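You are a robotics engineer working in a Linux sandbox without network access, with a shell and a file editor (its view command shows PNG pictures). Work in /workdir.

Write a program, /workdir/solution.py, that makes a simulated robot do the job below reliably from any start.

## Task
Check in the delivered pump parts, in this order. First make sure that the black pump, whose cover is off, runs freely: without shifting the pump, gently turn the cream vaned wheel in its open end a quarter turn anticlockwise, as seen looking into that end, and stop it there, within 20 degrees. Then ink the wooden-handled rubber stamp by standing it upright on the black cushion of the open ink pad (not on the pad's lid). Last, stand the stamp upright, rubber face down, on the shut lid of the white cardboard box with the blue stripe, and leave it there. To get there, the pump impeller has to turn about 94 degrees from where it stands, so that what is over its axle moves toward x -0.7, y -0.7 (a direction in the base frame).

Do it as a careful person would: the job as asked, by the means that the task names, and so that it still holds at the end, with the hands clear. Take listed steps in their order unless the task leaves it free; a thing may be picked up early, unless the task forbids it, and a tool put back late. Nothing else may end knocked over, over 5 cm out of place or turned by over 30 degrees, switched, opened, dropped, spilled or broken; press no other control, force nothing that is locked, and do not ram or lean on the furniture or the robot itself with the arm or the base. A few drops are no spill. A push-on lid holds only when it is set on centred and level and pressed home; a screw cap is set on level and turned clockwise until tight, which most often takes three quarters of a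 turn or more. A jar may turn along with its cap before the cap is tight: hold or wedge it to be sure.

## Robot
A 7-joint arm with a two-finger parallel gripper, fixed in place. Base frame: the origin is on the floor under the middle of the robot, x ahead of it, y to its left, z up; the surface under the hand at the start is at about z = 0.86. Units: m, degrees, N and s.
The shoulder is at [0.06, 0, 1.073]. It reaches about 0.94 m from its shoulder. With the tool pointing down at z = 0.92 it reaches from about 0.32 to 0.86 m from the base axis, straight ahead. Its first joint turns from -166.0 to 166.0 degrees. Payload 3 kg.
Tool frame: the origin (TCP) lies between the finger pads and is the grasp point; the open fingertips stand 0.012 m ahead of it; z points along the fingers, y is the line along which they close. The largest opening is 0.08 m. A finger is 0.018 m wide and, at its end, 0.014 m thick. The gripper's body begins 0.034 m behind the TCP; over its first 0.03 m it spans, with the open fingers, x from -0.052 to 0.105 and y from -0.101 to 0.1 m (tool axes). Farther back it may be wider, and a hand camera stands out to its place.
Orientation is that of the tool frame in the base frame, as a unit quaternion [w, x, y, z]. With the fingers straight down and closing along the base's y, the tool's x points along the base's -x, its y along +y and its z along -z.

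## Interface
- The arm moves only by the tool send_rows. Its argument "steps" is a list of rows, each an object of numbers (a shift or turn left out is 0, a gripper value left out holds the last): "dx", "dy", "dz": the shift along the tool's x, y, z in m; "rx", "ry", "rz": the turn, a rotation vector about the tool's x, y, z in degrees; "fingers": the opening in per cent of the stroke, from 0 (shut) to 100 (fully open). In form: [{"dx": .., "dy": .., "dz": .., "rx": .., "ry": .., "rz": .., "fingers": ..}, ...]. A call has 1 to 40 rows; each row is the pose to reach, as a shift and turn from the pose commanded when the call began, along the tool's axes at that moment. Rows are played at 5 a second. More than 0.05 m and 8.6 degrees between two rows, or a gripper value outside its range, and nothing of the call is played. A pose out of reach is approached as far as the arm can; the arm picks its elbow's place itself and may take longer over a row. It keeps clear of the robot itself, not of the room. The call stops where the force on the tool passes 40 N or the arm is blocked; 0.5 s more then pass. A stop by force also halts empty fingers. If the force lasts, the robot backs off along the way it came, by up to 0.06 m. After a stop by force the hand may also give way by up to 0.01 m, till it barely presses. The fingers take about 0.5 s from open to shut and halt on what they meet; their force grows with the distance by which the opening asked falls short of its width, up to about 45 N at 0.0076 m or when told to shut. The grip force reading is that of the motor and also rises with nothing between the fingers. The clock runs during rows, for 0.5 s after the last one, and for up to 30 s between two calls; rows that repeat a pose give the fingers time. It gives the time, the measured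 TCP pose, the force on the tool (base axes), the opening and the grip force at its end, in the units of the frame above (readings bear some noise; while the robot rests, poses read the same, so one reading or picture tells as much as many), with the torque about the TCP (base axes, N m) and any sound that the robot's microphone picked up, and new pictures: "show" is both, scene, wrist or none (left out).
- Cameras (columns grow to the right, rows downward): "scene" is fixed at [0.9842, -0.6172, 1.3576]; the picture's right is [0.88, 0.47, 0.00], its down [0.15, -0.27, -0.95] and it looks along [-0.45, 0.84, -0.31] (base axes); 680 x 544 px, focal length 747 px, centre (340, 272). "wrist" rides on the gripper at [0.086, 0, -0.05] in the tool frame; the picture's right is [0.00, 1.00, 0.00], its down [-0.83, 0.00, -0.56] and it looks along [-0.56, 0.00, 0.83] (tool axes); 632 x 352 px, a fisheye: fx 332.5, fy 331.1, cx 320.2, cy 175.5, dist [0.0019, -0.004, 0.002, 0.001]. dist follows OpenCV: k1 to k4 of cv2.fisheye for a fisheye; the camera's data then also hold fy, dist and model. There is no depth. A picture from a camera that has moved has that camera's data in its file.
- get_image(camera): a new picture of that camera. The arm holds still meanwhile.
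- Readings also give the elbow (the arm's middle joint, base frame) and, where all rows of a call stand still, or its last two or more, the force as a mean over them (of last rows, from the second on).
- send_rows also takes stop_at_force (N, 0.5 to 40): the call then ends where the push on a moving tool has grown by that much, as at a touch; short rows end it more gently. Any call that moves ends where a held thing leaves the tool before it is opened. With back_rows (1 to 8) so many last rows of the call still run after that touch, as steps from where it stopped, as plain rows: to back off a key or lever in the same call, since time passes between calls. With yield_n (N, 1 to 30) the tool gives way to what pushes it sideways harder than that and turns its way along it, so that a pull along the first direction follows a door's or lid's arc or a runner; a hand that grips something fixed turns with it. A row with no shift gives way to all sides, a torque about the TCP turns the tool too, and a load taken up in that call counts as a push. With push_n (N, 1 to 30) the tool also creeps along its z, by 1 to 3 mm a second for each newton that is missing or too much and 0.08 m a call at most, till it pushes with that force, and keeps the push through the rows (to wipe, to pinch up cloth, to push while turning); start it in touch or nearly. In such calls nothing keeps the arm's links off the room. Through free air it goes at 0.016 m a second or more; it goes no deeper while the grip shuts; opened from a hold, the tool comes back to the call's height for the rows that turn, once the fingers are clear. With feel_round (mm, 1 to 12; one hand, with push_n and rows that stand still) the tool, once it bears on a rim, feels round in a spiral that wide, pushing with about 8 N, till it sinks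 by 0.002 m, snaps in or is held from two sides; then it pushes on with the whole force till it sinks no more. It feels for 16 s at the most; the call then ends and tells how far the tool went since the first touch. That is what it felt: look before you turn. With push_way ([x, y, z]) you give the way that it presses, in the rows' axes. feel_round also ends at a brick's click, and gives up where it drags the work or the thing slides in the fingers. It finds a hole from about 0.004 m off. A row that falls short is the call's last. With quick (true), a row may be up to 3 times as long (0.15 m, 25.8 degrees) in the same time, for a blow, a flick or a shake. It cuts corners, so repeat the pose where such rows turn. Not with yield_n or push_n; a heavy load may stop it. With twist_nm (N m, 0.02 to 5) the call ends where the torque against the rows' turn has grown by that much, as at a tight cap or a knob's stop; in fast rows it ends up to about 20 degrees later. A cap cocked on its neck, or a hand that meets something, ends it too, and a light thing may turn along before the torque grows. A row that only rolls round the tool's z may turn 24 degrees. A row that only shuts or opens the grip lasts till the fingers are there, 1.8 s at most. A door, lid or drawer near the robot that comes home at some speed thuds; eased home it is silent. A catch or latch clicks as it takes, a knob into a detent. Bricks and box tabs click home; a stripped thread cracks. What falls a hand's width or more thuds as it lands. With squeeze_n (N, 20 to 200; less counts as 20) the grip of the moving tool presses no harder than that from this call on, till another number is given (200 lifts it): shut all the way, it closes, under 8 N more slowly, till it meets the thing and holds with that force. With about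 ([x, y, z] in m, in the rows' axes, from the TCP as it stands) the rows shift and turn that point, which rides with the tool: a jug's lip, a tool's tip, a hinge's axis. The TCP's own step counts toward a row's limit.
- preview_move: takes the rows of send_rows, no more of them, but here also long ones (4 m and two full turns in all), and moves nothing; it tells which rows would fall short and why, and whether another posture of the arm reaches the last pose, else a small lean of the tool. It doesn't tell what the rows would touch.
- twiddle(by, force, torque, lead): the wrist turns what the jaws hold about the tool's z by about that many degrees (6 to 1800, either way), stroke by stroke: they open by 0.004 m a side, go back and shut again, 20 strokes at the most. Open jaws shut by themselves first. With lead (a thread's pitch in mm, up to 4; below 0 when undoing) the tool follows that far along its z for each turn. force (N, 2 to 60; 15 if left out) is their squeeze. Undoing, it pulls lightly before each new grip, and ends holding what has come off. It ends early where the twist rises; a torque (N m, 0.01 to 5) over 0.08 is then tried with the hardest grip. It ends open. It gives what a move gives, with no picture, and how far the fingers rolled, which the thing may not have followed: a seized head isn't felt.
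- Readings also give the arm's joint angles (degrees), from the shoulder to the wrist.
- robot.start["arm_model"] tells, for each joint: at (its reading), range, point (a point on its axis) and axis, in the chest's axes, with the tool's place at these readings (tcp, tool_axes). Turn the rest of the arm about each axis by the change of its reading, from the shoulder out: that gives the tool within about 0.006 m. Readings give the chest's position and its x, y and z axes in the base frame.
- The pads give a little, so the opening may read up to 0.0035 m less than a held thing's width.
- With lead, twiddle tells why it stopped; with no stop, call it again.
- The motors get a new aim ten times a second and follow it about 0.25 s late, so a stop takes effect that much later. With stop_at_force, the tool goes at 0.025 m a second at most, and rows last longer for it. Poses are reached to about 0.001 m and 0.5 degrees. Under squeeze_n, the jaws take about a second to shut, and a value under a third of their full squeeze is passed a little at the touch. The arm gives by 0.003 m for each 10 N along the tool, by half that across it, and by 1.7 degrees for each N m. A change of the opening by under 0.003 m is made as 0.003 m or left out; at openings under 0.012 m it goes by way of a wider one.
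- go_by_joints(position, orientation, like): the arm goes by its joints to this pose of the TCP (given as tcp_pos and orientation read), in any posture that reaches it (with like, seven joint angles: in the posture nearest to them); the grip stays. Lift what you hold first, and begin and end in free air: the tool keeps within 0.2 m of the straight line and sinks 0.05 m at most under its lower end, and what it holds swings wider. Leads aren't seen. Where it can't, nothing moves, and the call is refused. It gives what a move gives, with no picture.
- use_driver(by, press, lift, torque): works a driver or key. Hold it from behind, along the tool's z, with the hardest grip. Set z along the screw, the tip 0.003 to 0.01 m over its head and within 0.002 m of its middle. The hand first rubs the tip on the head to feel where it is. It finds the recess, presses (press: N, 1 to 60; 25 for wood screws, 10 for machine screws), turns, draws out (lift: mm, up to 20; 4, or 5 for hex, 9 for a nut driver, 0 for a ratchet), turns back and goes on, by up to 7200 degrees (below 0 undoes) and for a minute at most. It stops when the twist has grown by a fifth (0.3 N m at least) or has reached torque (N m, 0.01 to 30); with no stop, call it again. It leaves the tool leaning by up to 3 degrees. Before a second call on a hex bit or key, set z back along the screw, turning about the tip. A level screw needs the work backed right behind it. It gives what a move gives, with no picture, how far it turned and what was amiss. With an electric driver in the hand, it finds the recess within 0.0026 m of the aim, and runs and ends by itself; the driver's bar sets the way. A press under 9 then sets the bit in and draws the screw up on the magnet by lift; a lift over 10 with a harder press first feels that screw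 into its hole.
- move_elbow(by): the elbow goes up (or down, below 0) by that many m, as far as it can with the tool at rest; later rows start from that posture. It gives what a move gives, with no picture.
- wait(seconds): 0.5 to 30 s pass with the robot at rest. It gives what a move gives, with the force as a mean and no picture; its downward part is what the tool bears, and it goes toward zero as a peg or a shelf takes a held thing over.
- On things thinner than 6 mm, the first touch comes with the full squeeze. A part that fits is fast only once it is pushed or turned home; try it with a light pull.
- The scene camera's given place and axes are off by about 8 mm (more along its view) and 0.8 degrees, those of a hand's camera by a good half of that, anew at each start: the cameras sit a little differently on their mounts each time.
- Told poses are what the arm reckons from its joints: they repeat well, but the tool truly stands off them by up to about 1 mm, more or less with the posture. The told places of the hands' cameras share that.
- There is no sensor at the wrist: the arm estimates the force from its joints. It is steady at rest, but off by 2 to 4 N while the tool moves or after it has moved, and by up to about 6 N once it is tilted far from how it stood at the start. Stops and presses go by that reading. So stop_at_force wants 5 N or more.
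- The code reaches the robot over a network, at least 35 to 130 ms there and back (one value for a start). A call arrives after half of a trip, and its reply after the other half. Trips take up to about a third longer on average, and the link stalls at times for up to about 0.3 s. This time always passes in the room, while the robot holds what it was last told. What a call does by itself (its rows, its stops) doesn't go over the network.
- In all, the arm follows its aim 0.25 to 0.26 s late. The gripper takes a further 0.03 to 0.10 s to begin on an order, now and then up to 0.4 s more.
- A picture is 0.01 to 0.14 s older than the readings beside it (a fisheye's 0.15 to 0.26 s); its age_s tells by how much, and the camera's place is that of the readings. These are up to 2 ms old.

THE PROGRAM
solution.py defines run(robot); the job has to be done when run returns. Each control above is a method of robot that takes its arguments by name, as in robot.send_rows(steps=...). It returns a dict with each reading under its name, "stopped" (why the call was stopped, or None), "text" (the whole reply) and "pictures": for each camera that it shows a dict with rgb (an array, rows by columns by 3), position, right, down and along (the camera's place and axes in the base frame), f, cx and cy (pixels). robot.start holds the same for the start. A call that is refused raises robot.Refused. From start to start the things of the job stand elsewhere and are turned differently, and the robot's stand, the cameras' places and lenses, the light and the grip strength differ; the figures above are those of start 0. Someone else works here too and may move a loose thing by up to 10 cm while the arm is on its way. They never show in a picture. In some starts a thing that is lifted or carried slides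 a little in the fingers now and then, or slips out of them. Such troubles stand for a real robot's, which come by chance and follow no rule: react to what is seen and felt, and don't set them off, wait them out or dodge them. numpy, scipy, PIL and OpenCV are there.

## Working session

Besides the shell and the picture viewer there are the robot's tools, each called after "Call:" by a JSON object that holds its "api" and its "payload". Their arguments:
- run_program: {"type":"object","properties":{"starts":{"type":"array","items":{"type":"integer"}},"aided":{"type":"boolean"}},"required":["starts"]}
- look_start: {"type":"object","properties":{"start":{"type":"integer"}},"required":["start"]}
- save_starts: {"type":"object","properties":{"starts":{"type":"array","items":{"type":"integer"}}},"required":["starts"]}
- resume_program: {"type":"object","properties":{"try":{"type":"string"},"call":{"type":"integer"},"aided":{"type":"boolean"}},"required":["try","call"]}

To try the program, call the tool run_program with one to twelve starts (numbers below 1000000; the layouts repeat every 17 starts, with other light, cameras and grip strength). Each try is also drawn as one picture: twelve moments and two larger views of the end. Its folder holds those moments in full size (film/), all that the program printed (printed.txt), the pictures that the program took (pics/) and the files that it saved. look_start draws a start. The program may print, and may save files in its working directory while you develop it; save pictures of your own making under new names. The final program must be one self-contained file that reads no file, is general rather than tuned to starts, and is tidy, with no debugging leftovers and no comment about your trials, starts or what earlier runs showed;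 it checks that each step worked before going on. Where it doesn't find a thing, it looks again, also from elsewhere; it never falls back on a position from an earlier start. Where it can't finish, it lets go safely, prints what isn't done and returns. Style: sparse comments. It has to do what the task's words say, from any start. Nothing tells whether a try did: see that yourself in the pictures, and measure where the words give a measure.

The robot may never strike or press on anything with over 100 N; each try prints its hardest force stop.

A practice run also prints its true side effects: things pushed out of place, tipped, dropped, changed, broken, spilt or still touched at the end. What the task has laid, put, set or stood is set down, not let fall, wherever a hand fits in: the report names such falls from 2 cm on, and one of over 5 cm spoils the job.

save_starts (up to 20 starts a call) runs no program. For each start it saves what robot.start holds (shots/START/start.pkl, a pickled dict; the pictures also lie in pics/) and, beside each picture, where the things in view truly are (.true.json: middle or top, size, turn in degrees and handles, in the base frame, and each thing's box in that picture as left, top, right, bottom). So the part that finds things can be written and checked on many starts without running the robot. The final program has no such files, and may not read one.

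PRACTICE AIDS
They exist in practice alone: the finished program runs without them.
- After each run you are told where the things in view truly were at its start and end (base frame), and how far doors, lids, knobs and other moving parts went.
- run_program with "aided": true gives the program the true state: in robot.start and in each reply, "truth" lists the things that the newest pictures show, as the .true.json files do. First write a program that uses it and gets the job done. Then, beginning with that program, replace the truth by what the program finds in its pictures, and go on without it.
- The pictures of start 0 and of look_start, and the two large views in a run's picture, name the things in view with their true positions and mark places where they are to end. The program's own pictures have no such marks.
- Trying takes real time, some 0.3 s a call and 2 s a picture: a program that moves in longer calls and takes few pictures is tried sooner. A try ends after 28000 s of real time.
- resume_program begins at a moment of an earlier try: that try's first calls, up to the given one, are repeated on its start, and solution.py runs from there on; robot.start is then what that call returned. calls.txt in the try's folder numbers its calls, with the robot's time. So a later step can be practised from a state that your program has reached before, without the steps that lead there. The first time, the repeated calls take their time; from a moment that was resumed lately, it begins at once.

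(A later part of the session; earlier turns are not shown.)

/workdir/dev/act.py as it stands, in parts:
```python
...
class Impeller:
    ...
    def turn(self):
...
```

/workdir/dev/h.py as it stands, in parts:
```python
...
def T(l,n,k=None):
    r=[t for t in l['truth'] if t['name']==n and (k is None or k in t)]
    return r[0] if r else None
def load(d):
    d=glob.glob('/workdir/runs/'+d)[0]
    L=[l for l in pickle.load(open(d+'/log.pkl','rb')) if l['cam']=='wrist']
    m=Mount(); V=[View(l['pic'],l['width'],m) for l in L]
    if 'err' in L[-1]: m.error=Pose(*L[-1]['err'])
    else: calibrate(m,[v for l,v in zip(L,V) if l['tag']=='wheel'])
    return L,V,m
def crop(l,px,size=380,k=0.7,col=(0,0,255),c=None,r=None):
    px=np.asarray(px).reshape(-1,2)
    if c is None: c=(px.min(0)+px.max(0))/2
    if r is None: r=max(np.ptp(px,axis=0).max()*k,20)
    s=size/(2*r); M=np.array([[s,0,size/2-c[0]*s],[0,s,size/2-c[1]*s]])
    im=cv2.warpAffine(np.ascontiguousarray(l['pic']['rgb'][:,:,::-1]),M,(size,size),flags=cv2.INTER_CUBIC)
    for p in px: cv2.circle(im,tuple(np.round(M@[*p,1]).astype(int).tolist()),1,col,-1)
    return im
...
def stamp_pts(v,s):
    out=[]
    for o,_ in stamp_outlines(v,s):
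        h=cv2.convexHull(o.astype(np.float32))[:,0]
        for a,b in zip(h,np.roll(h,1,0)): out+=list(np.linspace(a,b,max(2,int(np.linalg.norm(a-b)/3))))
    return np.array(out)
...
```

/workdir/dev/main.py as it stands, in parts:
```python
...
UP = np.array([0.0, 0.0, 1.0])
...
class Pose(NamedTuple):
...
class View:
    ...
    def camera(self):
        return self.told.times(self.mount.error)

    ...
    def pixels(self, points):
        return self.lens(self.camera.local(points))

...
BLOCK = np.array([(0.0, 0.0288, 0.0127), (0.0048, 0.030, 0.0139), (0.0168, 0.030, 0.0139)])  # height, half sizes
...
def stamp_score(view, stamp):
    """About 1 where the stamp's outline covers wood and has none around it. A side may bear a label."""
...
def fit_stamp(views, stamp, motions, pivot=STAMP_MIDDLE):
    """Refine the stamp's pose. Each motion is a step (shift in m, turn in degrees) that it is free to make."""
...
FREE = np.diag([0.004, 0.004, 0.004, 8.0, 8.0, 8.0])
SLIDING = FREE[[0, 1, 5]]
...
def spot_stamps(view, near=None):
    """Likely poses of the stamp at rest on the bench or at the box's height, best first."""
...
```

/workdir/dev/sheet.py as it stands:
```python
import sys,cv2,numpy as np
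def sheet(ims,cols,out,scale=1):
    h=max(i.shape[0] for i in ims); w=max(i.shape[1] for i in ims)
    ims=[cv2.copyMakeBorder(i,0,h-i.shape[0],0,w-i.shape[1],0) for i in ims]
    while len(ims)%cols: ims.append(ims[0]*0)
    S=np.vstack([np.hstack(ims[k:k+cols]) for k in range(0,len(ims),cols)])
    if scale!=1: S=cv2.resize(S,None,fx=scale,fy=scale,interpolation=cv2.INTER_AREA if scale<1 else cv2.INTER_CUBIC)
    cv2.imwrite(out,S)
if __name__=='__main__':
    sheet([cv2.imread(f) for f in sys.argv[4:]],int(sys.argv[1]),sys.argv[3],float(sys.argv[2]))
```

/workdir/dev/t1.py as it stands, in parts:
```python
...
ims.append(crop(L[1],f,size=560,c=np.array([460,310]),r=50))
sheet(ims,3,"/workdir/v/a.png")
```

Call:
{"api": "run_program", "payload": {"starts": [0,1,7], "aided": true}}

```text
start 0: the program ran to its end; ended at 542 s after 323 calls; force stops 0; side effects: stamp tipped; stamp was dropped, not set down; picture: runs/013_start0/film.png
truly, at the start (base frame, m): pump impeller middle [0.243, 0.62, 0.918], turned to -3.9 degrees (shut 0.0, open 360.0); rubber stamp middle [0.686, 0.357, 0.899], turned -144.0 degrees; ink pad top [0.623, 0.186, 0.874], turned -176.0 degrees; taper plug box lid middle [0.566, 0.558, 0.914], turned to -0.0 degrees (shut 0.0, open 150.0); small wing nut middle [0.235, 0.577, 0.945], turned 45.0 degrees; small wing nut middle [0.28, 0.622, 0.954], turned 45.0 degrees; small wing nut middle [0.241, 0.583, 0.881], turned 45.0 degrees; ink pad middle [0.626, 0.15, 0.868], turned -176.0 degrees; lock washer box lid middle [0.463, 0.603, 0.903], turned to -0.0 degrees (shut 0.0, open 150.0); lock washer box middle [0.464, 0.604, 0.881], turned -55.0 degrees; small wing nut middle [0.286, 0.628, 0.89], turned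 45.0 degrees; taper plug box middle [0.564, 0.556, 0.887], turned -46.0 degrees; cap screw box lid middle [0.514, 0.636, 0.915], turned to -0.0 degrees (shut 0.0, open 150.0); cap screw box middle [0.512, 0.635, 0.887], turned -48.0 degrees; pump head middle [0.734, 0.282, 0.886], turned -45.0 degrees
truly, at the end (base frame, m): pump impeller middle [0.243, 0.62, 0.918], turned to -3.9 degrees (shut 0.0, open 360.0); rubber stamp middle [0.572, 0.244, 0.876], turned 123.0 degrees; ink pad top [0.623, 0.187, 0.874], turned -176.0 degrees; taper plug box lid middle [0.566, 0.558, 0.914], turned to -0.0 degrees (shut 0.0, open 150.0); button middle [0.888, 0.181, 0.884], slid to -0.0 (shut 0.0, open 0.002); wood moisture meter middle [0.901, 0.195, 0.872], turned -45.0 degrees; pump head middle [0.734, 0.282, 0.886], turned -45.0 degrees; ink pad middle [0.626, 0.151, 0.868], turned -176.0 degrees; sanding block middle [1.0, 0.315, 0.875], turned 35.0 degrees; parts scale middle [1.05, 0.117, 0.869], turned -45.0 degrees; parts scale tare button middle [1.028, 0.017, 0.879], slid to -0.0 (shut 0.0, open 0.002); nut middle [1.076, 0.37, 0.864], turned -25.0 degrees; oiling brush middle [1.152, 0.241, 0.868], turned -43.0 degrees; pellet bag middle [0.834, 0.54, 0.885], turned -45.0 degrees
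truly, parts that move: pump impeller turns from 0 (shut) to 360 (open) degrees: -3.9 at the start, -3.9 to -3.9 on the way, -3.9 at the end; taper plug box lid turns from 0 (shut) to 150 (open) degrees: -0 at the start, -0 to -0 on the way, -0 at the end; lock washer box lid turns from 0 (shut) to 150 (open) degrees: -0 at the start, -0 to -0 on the way, -0 at the end; cap screw box lid turns from 0 (shut) to 150 (open) degrees: -0 at the start, -0 to -0 on the way, -0 at the end; clamp arm turns from 0 (shut) to 90 (open) degrees: -0 at the start, -0 to -0 on the way, -0 at the end; clamp lever turns from 0 (shut) to 40 (open) degrees: -0 at the start, -0 to -0 on the way, -0 at the end; button slides from 0 (shut) to 2 (open) mm: -0 at the start, -0 to -0 on the way, -0 at the end; parts scale tare button slides from 0 (shut) to 2 (open) mm: -0 at the start, -0 to -0 on the way, -0 at the end
Trying again: the stamp is not in the fingers.
Trying again: something is in the way of the fingers.
Trying again: something is in the way of the fingers.
Trying again: something is in the way of the fingers.
Trying again: something is in the way of the fingers.
Trying again: something is in the way of the fingers.
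Stopped because the stamp is nowhere to be seen. Not done: inking the stamp, standing the stamp on the box.

start 1: the program ran to its end; ended at 268 s after 154 calls; force stops 0; side effects: stamp was dropped, not set down; picture: runs/013_start1/film.png
truly, at the start (base frame, m): pump impeller middle [0.173, 0.62, 0.918], turned to -3.9 degrees (shut 0.0, open 360.0); rubber stamp middle [0.574, 0.33, 0.899], turned -81.0 degrees; ink pad top [0.374, 0.374, 0.874], turned -174.0 degrees; taper plug box lid middle [0.496, 0.558, 0.914], turned to -0.0 degrees (shut 0.0, open 150.0); ink pad middle [0.378, 0.338, 0.868], turned -174.0 degrees; pump head middle [0.664, 0.282, 0.886], turned -45.0 degrees
truly, at the end (base frame, m): pump impeller middle [0.173, 0.62, 0.918], turned to -3.9 degrees (shut 0.0, open 360.0); rubber stamp middle [0.478, 0.552, 0.954], turned -10.0 degrees; ink pad top [0.372, 0.374, 0.874], turned -174.0 degrees; taper plug box lid middle [0.496, 0.558, 0.914], turned to -0.0 degrees (shut 0.0, open 150.0); cap screw box lid middle [0.444, 0.636, 0.915], turned to -0.0 degrees (shut 0.0, open 150.0); taper plug box middle [0.494, 0.556, 0.887], turned -46.0 degrees; lock washer box lid middle [0.392, 0.603, 0.903], turned to -0.0 degrees (shut 0.0, open 150.0); cap screw box middle [0.442, 0.635, 0.887], turned -48.0 degrees; lock washer box middle [0.394, 0.604, 0.881], turned -55.0 degrees; clamp arm middle [0.634, 0.602, 0.894], turned to -0.0 degrees (shut 0.0, open 90.0); rusty cup brush middle [0.499, 0.709, 0.898], turned -155.0 degrees; stripping disc middle [0.566, 0.676, 0.905], turned -46.0 degrees; clamp lever middle [0.629, 0.6, 0.869], turned to -0.0 degrees (shut 0.0, open 40.0); old file handle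 middle [0.618, 0.653, 0.878], turned -44.0 degrees; ink pad middle [0.376, 0.338, 0.868], turned -174.0 degrees; toggle clamp middle [0.675, 0.631, 0.882], turned -56.0 degrees
truly, parts that move: pump impeller turns from 0 (shut) to 360 (open) degrees: -3.9 at the start, -3.9 to -3.9 on the way, -3.9 at the end; taper plug box lid turns from 0 (shut) to 150 (open) degrees: -0 at the start, -0 to -0 on the way, -0 at the end; lock washer box lid turns from 0 (shut) to 150 (open) degrees: -0 at the start, -0 to -0 on the way, -0 at the end; cap screw box lid turns from 0 (shut) to 150 (open) degrees: -0 at the start, -0 to -0 on the way, -0 at the end; clamp arm turns from 0 (shut) to 90 (open) degrees: -0 at the start, -0 to -0 on the way, -0 at the end; clamp lever turns from 0 (shut) to 40 (open) degrees: -0 at the start, -0 to -0 on the way, -0 at the end; button slides from 0 (shut) to 2 (open) mm: -0 at the start, -0 to -0 on the way, -0 at the end; parts scale tare button slides from 0 (shut) to 2 (open) mm: -0 at the start, -0 to -0 on the way, -0 at the end
Trying again: the stamp is not in the fingers.
The stamp stands on the ink pad.
Trying again: the stamp is not in the fingers.
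The stamp stands on the box.

start 7: the program ran to its end; ended at 180 s after 99 calls; force stops 0; side effects: stamp tipped; stamp was dropped, not set down; picture: runs/013_start7/film.png
truly, at the start (base frame, m): pump impeller middle [0.173, 0.62, 0.918], turned to -3.9 degrees (shut 0.0, open 360.0); rubber stamp middle [0.52, 0.333, 0.899], turned -180.0 degrees; ink pad top [0.368, 0.288, 0.874], turned -115.0 degrees; taper plug box lid middle [0.496, 0.558, 0.914], turned to -0.0 degrees (shut 0.0, open 150.0); ink pad middle [0.401, 0.272, 0.868], turned -115.0 degrees; pump head middle [0.664, 0.282, 0.886], turned -45.0 degrees
truly, at the end (base frame, m): pump impeller middle [0.173, 0.62, 0.918], turned to -3.9 degrees (shut 0.0, open 360.0); rubber stamp middle [0.524, 0.429, 0.882], turned 46.0 degrees; ink pad top [0.368, 0.288, 0.874], turned -115.0 degrees; taper plug box lid middle [0.496, 0.558, 0.914], turned to -0.0 degrees (shut 0.0, open 150.0); button middle [0.817, 0.181, 0.884], slid to -0.0 (shut 0.0, open 0.002); wood moisture meter middle [0.831, 0.194, 0.872], turned -45.0 degrees; pump head middle [0.664, 0.282, 0.886], turned -45.0 degrees; parts scale middle [0.979, 0.117, 0.869], turned -45.0 degrees; sanding block middle [0.93, 0.315, 0.875], turned 35.0 degrees; parts scale tare button middle [0.957, 0.017, 0.879], slid to -0.0 (shut 0.0, open 0.002); nut middle [1.006, 0.369, 0.864], turned -25.0 degrees; oiling brush middle [1.082, 0.24, 0.868], turned -43.0 degrees; wire brush middle [1.128, 0.074, 0.88], turned 47.0 degrees; flat steel bar middle [1.059, -0.1, 0.863], turned -43.0 degrees; steel parts dish middle [1.114, 0.378, 0.881], turned -45.0 degrees; pellet bag middle [0.763, 0.539, 0.885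], turned -45.0 degrees
truly, parts that move: pump impeller turns from 0 (shut) to 360 (open) degrees: -3.9 at the start, -3.9 to -3.9 on the way, -3.9 at the end; taper plug box lid turns from 0 (shut) to 150 (open) degrees: -0 at the start, -0 to -0 on the way, -0 at the end; lock washer box lid turns from 0 (shut) to 150 (open) degrees: -0 at the start, -0 to -0 on the way, -0 at the end; cap screw box lid turns from 0 (shut) to 150 (open) degrees: -0 at the start, -0 to -0 on the way, -0 at the end; clamp arm turns from 0 (shut) to 90 (open) degrees: -0 at the start, -0 to -0 on the way, -0 at the end; clamp lever turns from 0 (shut) to 40 (open) degrees: -0 at the start, -0 to -0 on the way, -0 at the end; button slides from 0 (shut) to 2 (open) mm: -0 at the start, -0 to -0 on the way, -0 at the end; parts scale tare button slides from 0 (shut) to 2 (open) mm: -0 at the start, -0 to -0 on the way, -0 at the end
Trying again: the stamp is not in the fingers.
Stopped because the stamp is nowhere to be seen. Not done: inking the stamp, standing the stamp on the box.
```

```bash
cd /workdir/runs && sed -n '/DROPPED/,$p' 013_start0/notes.txt | grep -v fit_pad | cut -c1-170 | head -34; echo ......; tail -22 013_start0/notes.txt | cut -c1-130; echo; sed -n '/DROPPED/,$p' 013_start7/notes.txt | cut -c1-130 | head -40; echo; grep -E "DROPPED|swing|release|STOP" 013_start1/notes.txt | cut -c1-170
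```

```text
DROPPED [0.7 0.3 1. ]
look 10 see_held t 63.7 [ 672.3  318.9 1032.8] w 0.0 q [ 24  40  -1  65  16  91 -30] 
     true [0.572, 0.244, 0.876] 89 123.0 [0.859, 0.892]
look 11 measure_stamp t 71.4 [ 645.1  311.9 1061.4] w 0.08 q [ 38  21 -12  92   5  68   4] miss 0.3
     true [0.572, 0.244, 0.876] 89 123.0 [0.859, 0.892]
look 12 <genexpr> t 75.4 [ 368.4  258.5 1269.5] w 0.08 q [ 45 -29  -4 119  -2  87   7] miss 0.7
look 13 measure_stamp t 80.8 [ 548.1  237.6 1049.4] w 0.08 q [ 37   0 -11 121   0  58   8] miss 1.1
     true [0.572, 0.244, 0.876] 89 123.0 [0.859, 0.892]
look 14 measure_stamp t 85.3 [ 567.8  222.5 1050.6] w 0.08 q [ 34   2 -11 119   1  59 -55] miss 0.7
     true [0.572, 0.244, 0.876] 89 123.0 [0.859, 0.892]
     fit 0.82 [572.9 244.7 874.4] tilt 88.8 yaw -57 foot 873.6
     fit 0.82 [573.  244.7 874.5] tilt 88.5 yaw -57 foot 873.5
look 15 measure_stamp t 91.0 [ 822.8  177.7 1050.2] w 0.08 q [ 19  60 -19  30  16  92  -1] miss 17.9
     true [0.572, 0.244, 0.876] 89 123.0 [0.859, 0.892]
look 16 measure_stamp t 94.0 [ 822.9  175.6 1051.1] w 0.08 q [ 17  60 -14  28  12  93  -4] miss 42.3
     true [0.572, 0.244, 0.876] 89 123.0 [0.859, 0.892]
     fit 0.80 [837.8 174.  945.7] tilt 19.9 yaw -131 foot 909.0
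     fit 0.76 [861.1 177.4 909.1] tilt 6.4 yaw -134 foot 870.4
look 17 <genexpr> t 100.9 [ 393.5  274.5 1180. ] w 0.08 q [ 52 -28 -14 132   4  69 -57] miss 0.9
look 18 <genexpr> t 104.3 [ 224.4  388.5 1270.1] w 0.08 q [ 52 -26  11 116   5  86   2] miss 1.4
look 19 measure_stamp t 111.5 [ 760.4  170.2 1120.2] w 0.08 q [19 33 -9 64  5 83  4] miss 1.0
     true [0.572, 0.244, 0.876] 89 123.0 [0.859, 0.892]
look 20 measure_stamp t 115.7 [ 547.5  238.1 1050.2] w 0.08 q [ 32   0  -6 121   0  58   8] miss 0.2
     true [0.572, 0.244, 0.876] 89 123.0 [0.859, 0.892]
look 21 measure_stamp t 120.4 [ 567.9  221.8 1050. ] w 0.08 q [ 30   2  -6 119   0  59 -55] miss 0.4
     true [0.572, 0.244, 0.876] 89 123.0 [0.859, 0.892]
     fit 0.82 [572.7 244.7 874.9] tilt 89.0 yaw -57 foot 874.2
     fit 0.81 [572.6 244.7 875.2] tilt 89.0 yaw -56 foot 874.4
look 22 <genexpr> t 126.0 [ 442.9   78.1 1270.3] w 0.08 q [ 19 -31  -5 120  -3  88   4] miss 0.4
look 23 measure_stamp t 131.0 [ 549.6  236.  1049.6] w 0.08 q [ 24   0   2 121   0  58   8] miss 0.9
     true [0.572, 0.244, 0.876] 89 123.0 [0.859, 0.892]
look 24 measure_stamp t 135.6 [ 567.9  222.4 1050.5] w 0.08 q [ 21   2   2 119   0  59 -55] miss 0.5
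     true [0.572, 0.244, 0.876] 89 123.0 [0.859, 0.892]
     fit 0.82 [572.6 244.6 874.8] tilt 89.0 yaw -56 foot 874.2
......
     fit 0.82 [572.8 244.5 875.3] tilt 88.6 yaw -57 foot 874.4
look 78 measure_stamp t 484.9 [ 823.1  180.5 1050.2] w 0.08 q [ 18  61 -16  27  14  93  -1] miss 17.8
     true [0.572, 0.244, 0.876] 89 123.0 [0.859, 0.892]
look 79 <genexpr> t 491.6 [ 254.5  256.1 1221.4] w 0.08 q [ 49 -37   2 130   2  95   6] miss 2.1
look 80 measure_stamp t 496.9 [ 547.1  238.2 1049.4] w 0.08 q [ 34   0  -8 121   0  58   8] miss 1.5
     true [0.572, 0.244, 0.876] 89 123.0 [0.859, 0.892]
look 81 measure_stamp t 501.4 [ 568.3  221.5 1049.9] w 0.08 q [ 31   2  -8 119   0  58 -55] miss 0.8
     true [0.572, 0.244, 0.876] 89 123.0 [0.859, 0.892]
     fit 0.81 [572.8 244.8 875. ] tilt 88.9 yaw -57 foot 874.3
     fit 0.81 [572.7 244.5 875.5] tilt 89.2 yaw -57 foot 874.9
look 82 measure_stamp t 507.0 [ 821.4  179.4 1048.8] w 0.08 q [ 17  63 -16  24  14  95   0] miss 17.4
     true [0.572, 0.244, 0.876] 89 123.0 [0.859, 0.892]
look 83 <genexpr> t 516.5 [ -39.5  446.6 1269.2] w 0.08 q [115 -20 -10 111  -4  86  11] miss 1.9
look 84 <genexpr> t 524.3 [ 389.2 -225.  1273.6] w 0.08 q [ 46 -56 -44 115 -39 105  34] miss 3.6
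look 85 measure_stamp t 530.7 [ 552.8  233.7 1050.8] w 0.08 q [122 -27 -88 119 -30  65  29] miss 2.3
     true [0.572, 0.244, 0.876] 89 123.0 [0.859, 0.892]
look 86 measure_stamp t 535.4 [ 567.6  221.7 1049.8] w 0.08 q [123 -41 -87 116 -43  72 -24] miss 0.7
     true [0.572, 0.244, 0.876] 89 123.0 [0.859, 0.892]
     fit 0.82 [572.8 244.2 875.8] tilt 89.4 yaw -58 foot 875.4
     fit 0.81 [572.6 244.1 876.5] tilt 88.7 yaw -57 foot 875.6
look 87 measure_stamp t 540.6 [ 807.   170.2 1050.5] w 0.08 q [ 164  -68 -101   48  -66   97   14] miss 43.0
     true [0.572, 0.244, 0.876] 89 123.0 [0.859, 0.892]

DROPPED [0.4 0.3 1. ]
look 10 see_held t 62.3 [ 414.2  300.9 1033.4] w 0.0 q [ 23 -15  12 143  32  48 -53] 
     true [0.524, 0.429, 0.882] 108 46.0 [0.841, 0.924]
look 11 measure_stamp t 70.0 [ 392.   293.1 1061.8] w 0.08 q [ 13 -19  27 139  10  59   2] miss 0.3
     true [0.524, 0.429, 0.882] 108 46.0 [0.841, 0.924]
look 12 <genexpr> t 73.9 [ 368.8  257.9 1270. ] w 0.08 q [ 14 -31  18 119  10  88  -4] miss 0.3
look 13 measure_stamp t 80.9 [ 764.4  278.6 1132.3] w 0.08 q [ 16  51  15  33 -11  96   9] miss 38.1
     true [0.524, 0.429, 0.882] 108 46.0 [0.841, 0.924]
look 14 measure_stamp t 84.6 [ 773.3  177.2 1050.4] w 0.08 q [ 9 37  8 68 -5 75  8] miss 0.5
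     true [0.524, 0.429, 0.882] 108 46.0 [0.841, 0.924]
look 15 measure_stamp t 89.2 [ 787.2  154.8 1069.1] w 0.08 q [  2  40  16  62 -10  80 -51] miss 0.5
     true [0.524, 0.429, 0.882] 108 46.0 [0.841, 0.924]
     fit 0.66 [802.7 177.6 893.7] tilt 8.7 yaw -132 foot 855.2
look 16 <genexpr> t 94.9 [ 393.1  275.  1179.6] w 0.08 q [  9 -30  22 131  23  73 -73] miss 0.5
look 17 <genexpr> t 99.0 [ 224.8  389.  1271. ] w 0.08 q [  5 -39  42 114  26  94 -18] miss 1.2
look 18 <genexpr> t 105.6 [ 442.2   77.7 1269.2] w 0.08 q [-19 -34  21 120  12  89 -10] miss 1.3
look 19 <genexpr> t 110.7 [ 450.3  315.7 1200.6] w 0.08 q [-17 -18  49 112  14  80  23] miss 0.7
look 20 measure_stamp t 117.3 [ 772.5  177.8 1048.9] w 0.08 q [-11  43  39  67 -26  79  18] miss 2.0
     true [0.524, 0.429, 0.882] 108 46.0 [0.841, 0.924]
look 21 measure_stamp t 121.8 [ 788.1  155.5 1069.1] w 0.08 q [-14  48  47  60 -33  84 -42] miss 0.9
     true [0.524, 0.429, 0.882] 108 46.0 [0.841, 0.924]
     fit 0.66 [802.2 177.4 895.1] tilt 7.9 yaw -131 foot 856.5
look 22 <genexpr> t 129.0 [ 254.5  253.5 1220.8] w 0.08 q [  6 -46  30 129  19 100 -16] miss 1.3
look 23 measure_stamp t 136.2 [ 209.   767.6 1050.1] w 0.08 q [ 66  63  45  31 -39  94  17] miss 1.2
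     true [0.524, 0.429, 0.882] 108 46.0 [0.841, 0.924]
look 24 measure_stamp t 143.3 [ 768.4  177.3 1052.4] w 0.08 q [-11  41  38  70 -24  77  18] miss 2.3
     true [0.524, 0.429, 0.882] 108 46.0 [0.841, 0.924]
look 25 measure_stamp t 147.9 [ 787.6  154.9 1068.4] w 0.08 q [-14  47  46  60 -32  84 -42] miss 0.9
     true [0.524, 0.429, 0.882] 108 46.0 [0.841, 0.924]
     fit 0.65 [802.5 176.7 895.4] tilt 7.4 yaw -134 foot 856.8
look 26 <genexpr> t 158.4 [ -41.8  444.6 1267.5] w 0.08 q [ 83 -20  16 111   5  86   3] miss 5.1
look 27 <genexpr> t 166.6 [ 392.  -223.1 1269.6] w 0.08 q [ 22 -41 -37 118 -24  93  20] miss 3.0
look 28 measure_stamp t 173.6 [ 775.4  163.1 1047.7] w 0.08 q [ 35  41 -34  68  22  77  -4] miss 2.7
     true [0.524, 0.429, 0.882] 108 46.0 [0.841, 0.924]
look 29 measure_stamp t 178.4 [ 786.8  154.4 1069.5] w 0.08 q [ 27  41 -26  61  17  81 -63] miss 0.5
     true [0.524, 0.429, 0.882] 108 46.0 [0.841, 0.924]
     fit 0.65 [800.6 176.6 897.1] tilt 6.5 yaw 48 foot 858.4

DROPPED [0.4 0.4 1. ]
swing [ 372.   374.6 1110.3] [ 52. -22. -13. 152. 104.  47.  48.] 110.0 0.03
  t 116.6 STOP stopped in row 8: the force on the tool changed by as much a [372.4 374.9 937.2] [1.5, 3.6, -0.5] 0.03
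look 16 release t 117.8 [372.4 374.9 937.2] w 0.03 q [ 50   4 -15 152 119  64  22] 
release [372.4 374.9 937.2] [ 50.   4. -15. 152. 119.  64.  22.] [([0.373, 0.378, 0.915], 4)]
swing [ 368.6  258.3 1270. ] [ 32. -29.   6. 119.   3.  87.   2.] 127.6 0.0799
DROPPED [0.4 0.4 1. ]
swing [ 494.9  558.7 1110.4] [  -8.   26.   64.  112. -160.   27.  -39.] 236.5 0.03
look 34 release t 242.9 [ 495.1  558.1 1045.8] w 0.03 q [ -18   56   78  116 -164   40  -66] 
release [ 495.1  558.1 1045.8] [ -18.   56.   78.  116. -164.   40.  -66.] [([0.491, 0.553, 1.027], 20)]
swing [ 368.3  258.4 1270.1] [ 31. -29.   7. 119.   3.  87.   2.] 253.2 0.0799
```

```bash
cd /workdir/dev && grep -E "STOP|recheck" ../runs/013_start0/notes.txt | cut -c1-170 | head -6; cat > t6.py <<'E'
from h import *
ims=[]
for d,ks in (('013_start0',(13,14)),('013_start7',(11,12))):
    L,V,m=load(d)
    for k in ks:
        c=np.array(T(L[k],'rubber stamp')['centre']); px=V[k].pixels(c); r=0.07*332/np.linalg.norm(c-V[k].camera.p)
        ss=spot_stamps(V[k],c); 
        pts=stamp_pts(V[k],ss[0]) if ss else [px]
        print(d,k,[round(stamp_score(V[k],s),2) for s in ss])
        ims.append(crop(L[k],pts,c=px,r=r,size=380))
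        w=dict(pic=dict(rgb=np.repeat((V[k].wood*255).astype(np.uint8)[...,None],3,2)))
        ims.append(crop(w,pts,c=px,r=r,size=380))
sheet(ims,4,'/workdir/v/a.png')
E
python t6.py
```

```text
look 8 recheck_stamp t 50.4 [686.1 356.4 968.3] w 0.056 q [ 35  36  -6  81   4  63 -30] 
look 9 recheck_stamp t 55.1 [686.  357.5 908.2] w 0.056 q [ 34  41  -6  83   4  56 -30] 
look 26 recheck_stamp t 148.7 [552.2 231.9 937.5] w 0.056 q [ 21   7   4 135   2  28 -10] 
  t 151.9 STOP stopped in row 13: the force on the tool changed by as much  [555.3 232.5 889.1] [0.6, -2.8, 2.1] 0.056
  t 153.1 STOP stopped in row 3: the force on the tool changed by as much a [555.3 232.3 889. ] [0.9, -1.6, 2.6] 0.0559
  t 154.2 STOP stopped in row 3: the force on the tool changed by as much a [554.8 231.8 889. ] [0.7, -1.4, 1.3] 0.056
013_start0 13 [0.82]
013_start0 14 [0.79]
013_start7 11 []
013_start7 12 []
```

View /workdir/v/a.png

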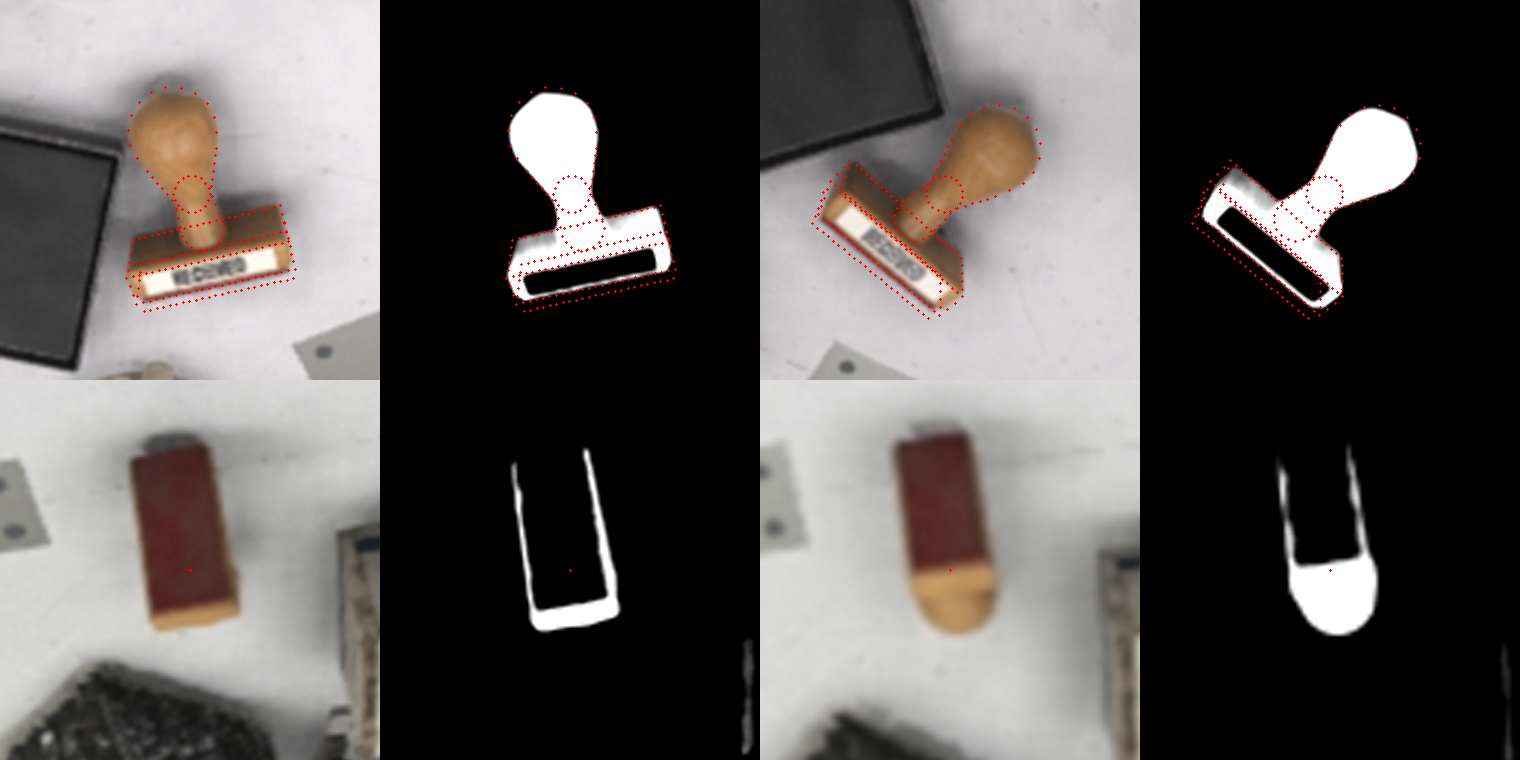

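```bash
cd /workdir/dev && cat > t7.py <<'E'
from h import *
L,V,m=load('013_start7'); print(T(L[11],'rubber stamp'))
t=T(L[11],'rubber stamp'); c=np.array(t['centre'])
best=None
ims=[]
ks=[11,12,16,17,18,19,22]
for yaw in (46,226):
    R=turn(yaw*UP)@turn([0,108,0]); s=Pose(c-R@[0,0,0.039],R)
    sc=[stamp_score(V[k],s) for k in ks]; print(yaw,np.round(sc,2))
    if best is None or sum(sc)>best[0]: best=(sum(sc),s)
s=best[1]
for k in ks[1:]:
    px=V[k].pixels(c); r=0.06*332/np.linalg.norm(c-V[k].camera.p)
    ims.append(crop(L[k],stamp_pts(V[k],s)[::2],c=px,r=r,size=300))
L0,V0,m=load('013_start0'); c=np.array(T(L0[13],'rubber stamp')['centre'])
for k in (13,14,26):
    px=V0[k].pixels(c); r=0.06*332/np.linalg.norm(c-V0[k].camera.p)
    ims.append(crop(L0[k],[px],c=px,r=r,size=300))
sheet(ims,5,'/workdir/v/a.png')
s0=spot_stamps(V0[13],c)[0]
for z in (0,0.002,0.003,0.004):
    main.BLOCK[0,0]=z
    print(z,'%.2f %.2f'%(fit_stamp([V0[13],V0[14]],s0,FREE)[0],fit_stamp([V0[26]],s0,SLIDING)[0]),[round(fit_stamp([V[k]],s,SLIDING)[0],2) for k in ks])
E
python t7.py
```

```text
{'name': 'rubber stamp', 'centre': [0.524, 0.429, 0.882], 'size': [0.062, 0.032, 0.078], 'yaw': 46.0, 'tilt': 108, 'foot_top_z': [0.841, 0.924], 'handles': [[0.539, 0.444, 0.876]]}
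46 [0.   0.2  0.36 0.4  0.17 0.5  0.08]
226 [0.14 0.25 0.29 0.3  0.29 0.32 0.23]
0 0.82 0.83 [0.18, 0.36, 0.4, 0.4, 0.41, 0.41, 0.29]
0.002 0.86 0.84 [0.19, 0.37, 0.41, 0.41, 0.42, 0.43, 0.3]
0.003 0.87 0.85 [0.19, 0.38, 0.42, 0.42, 0.42, 0.44, 0.3]
0.004 0.88 0.85 [0.19, 0.39, 0.42, 0.42, 0.43, 0.44, 0.31]
```

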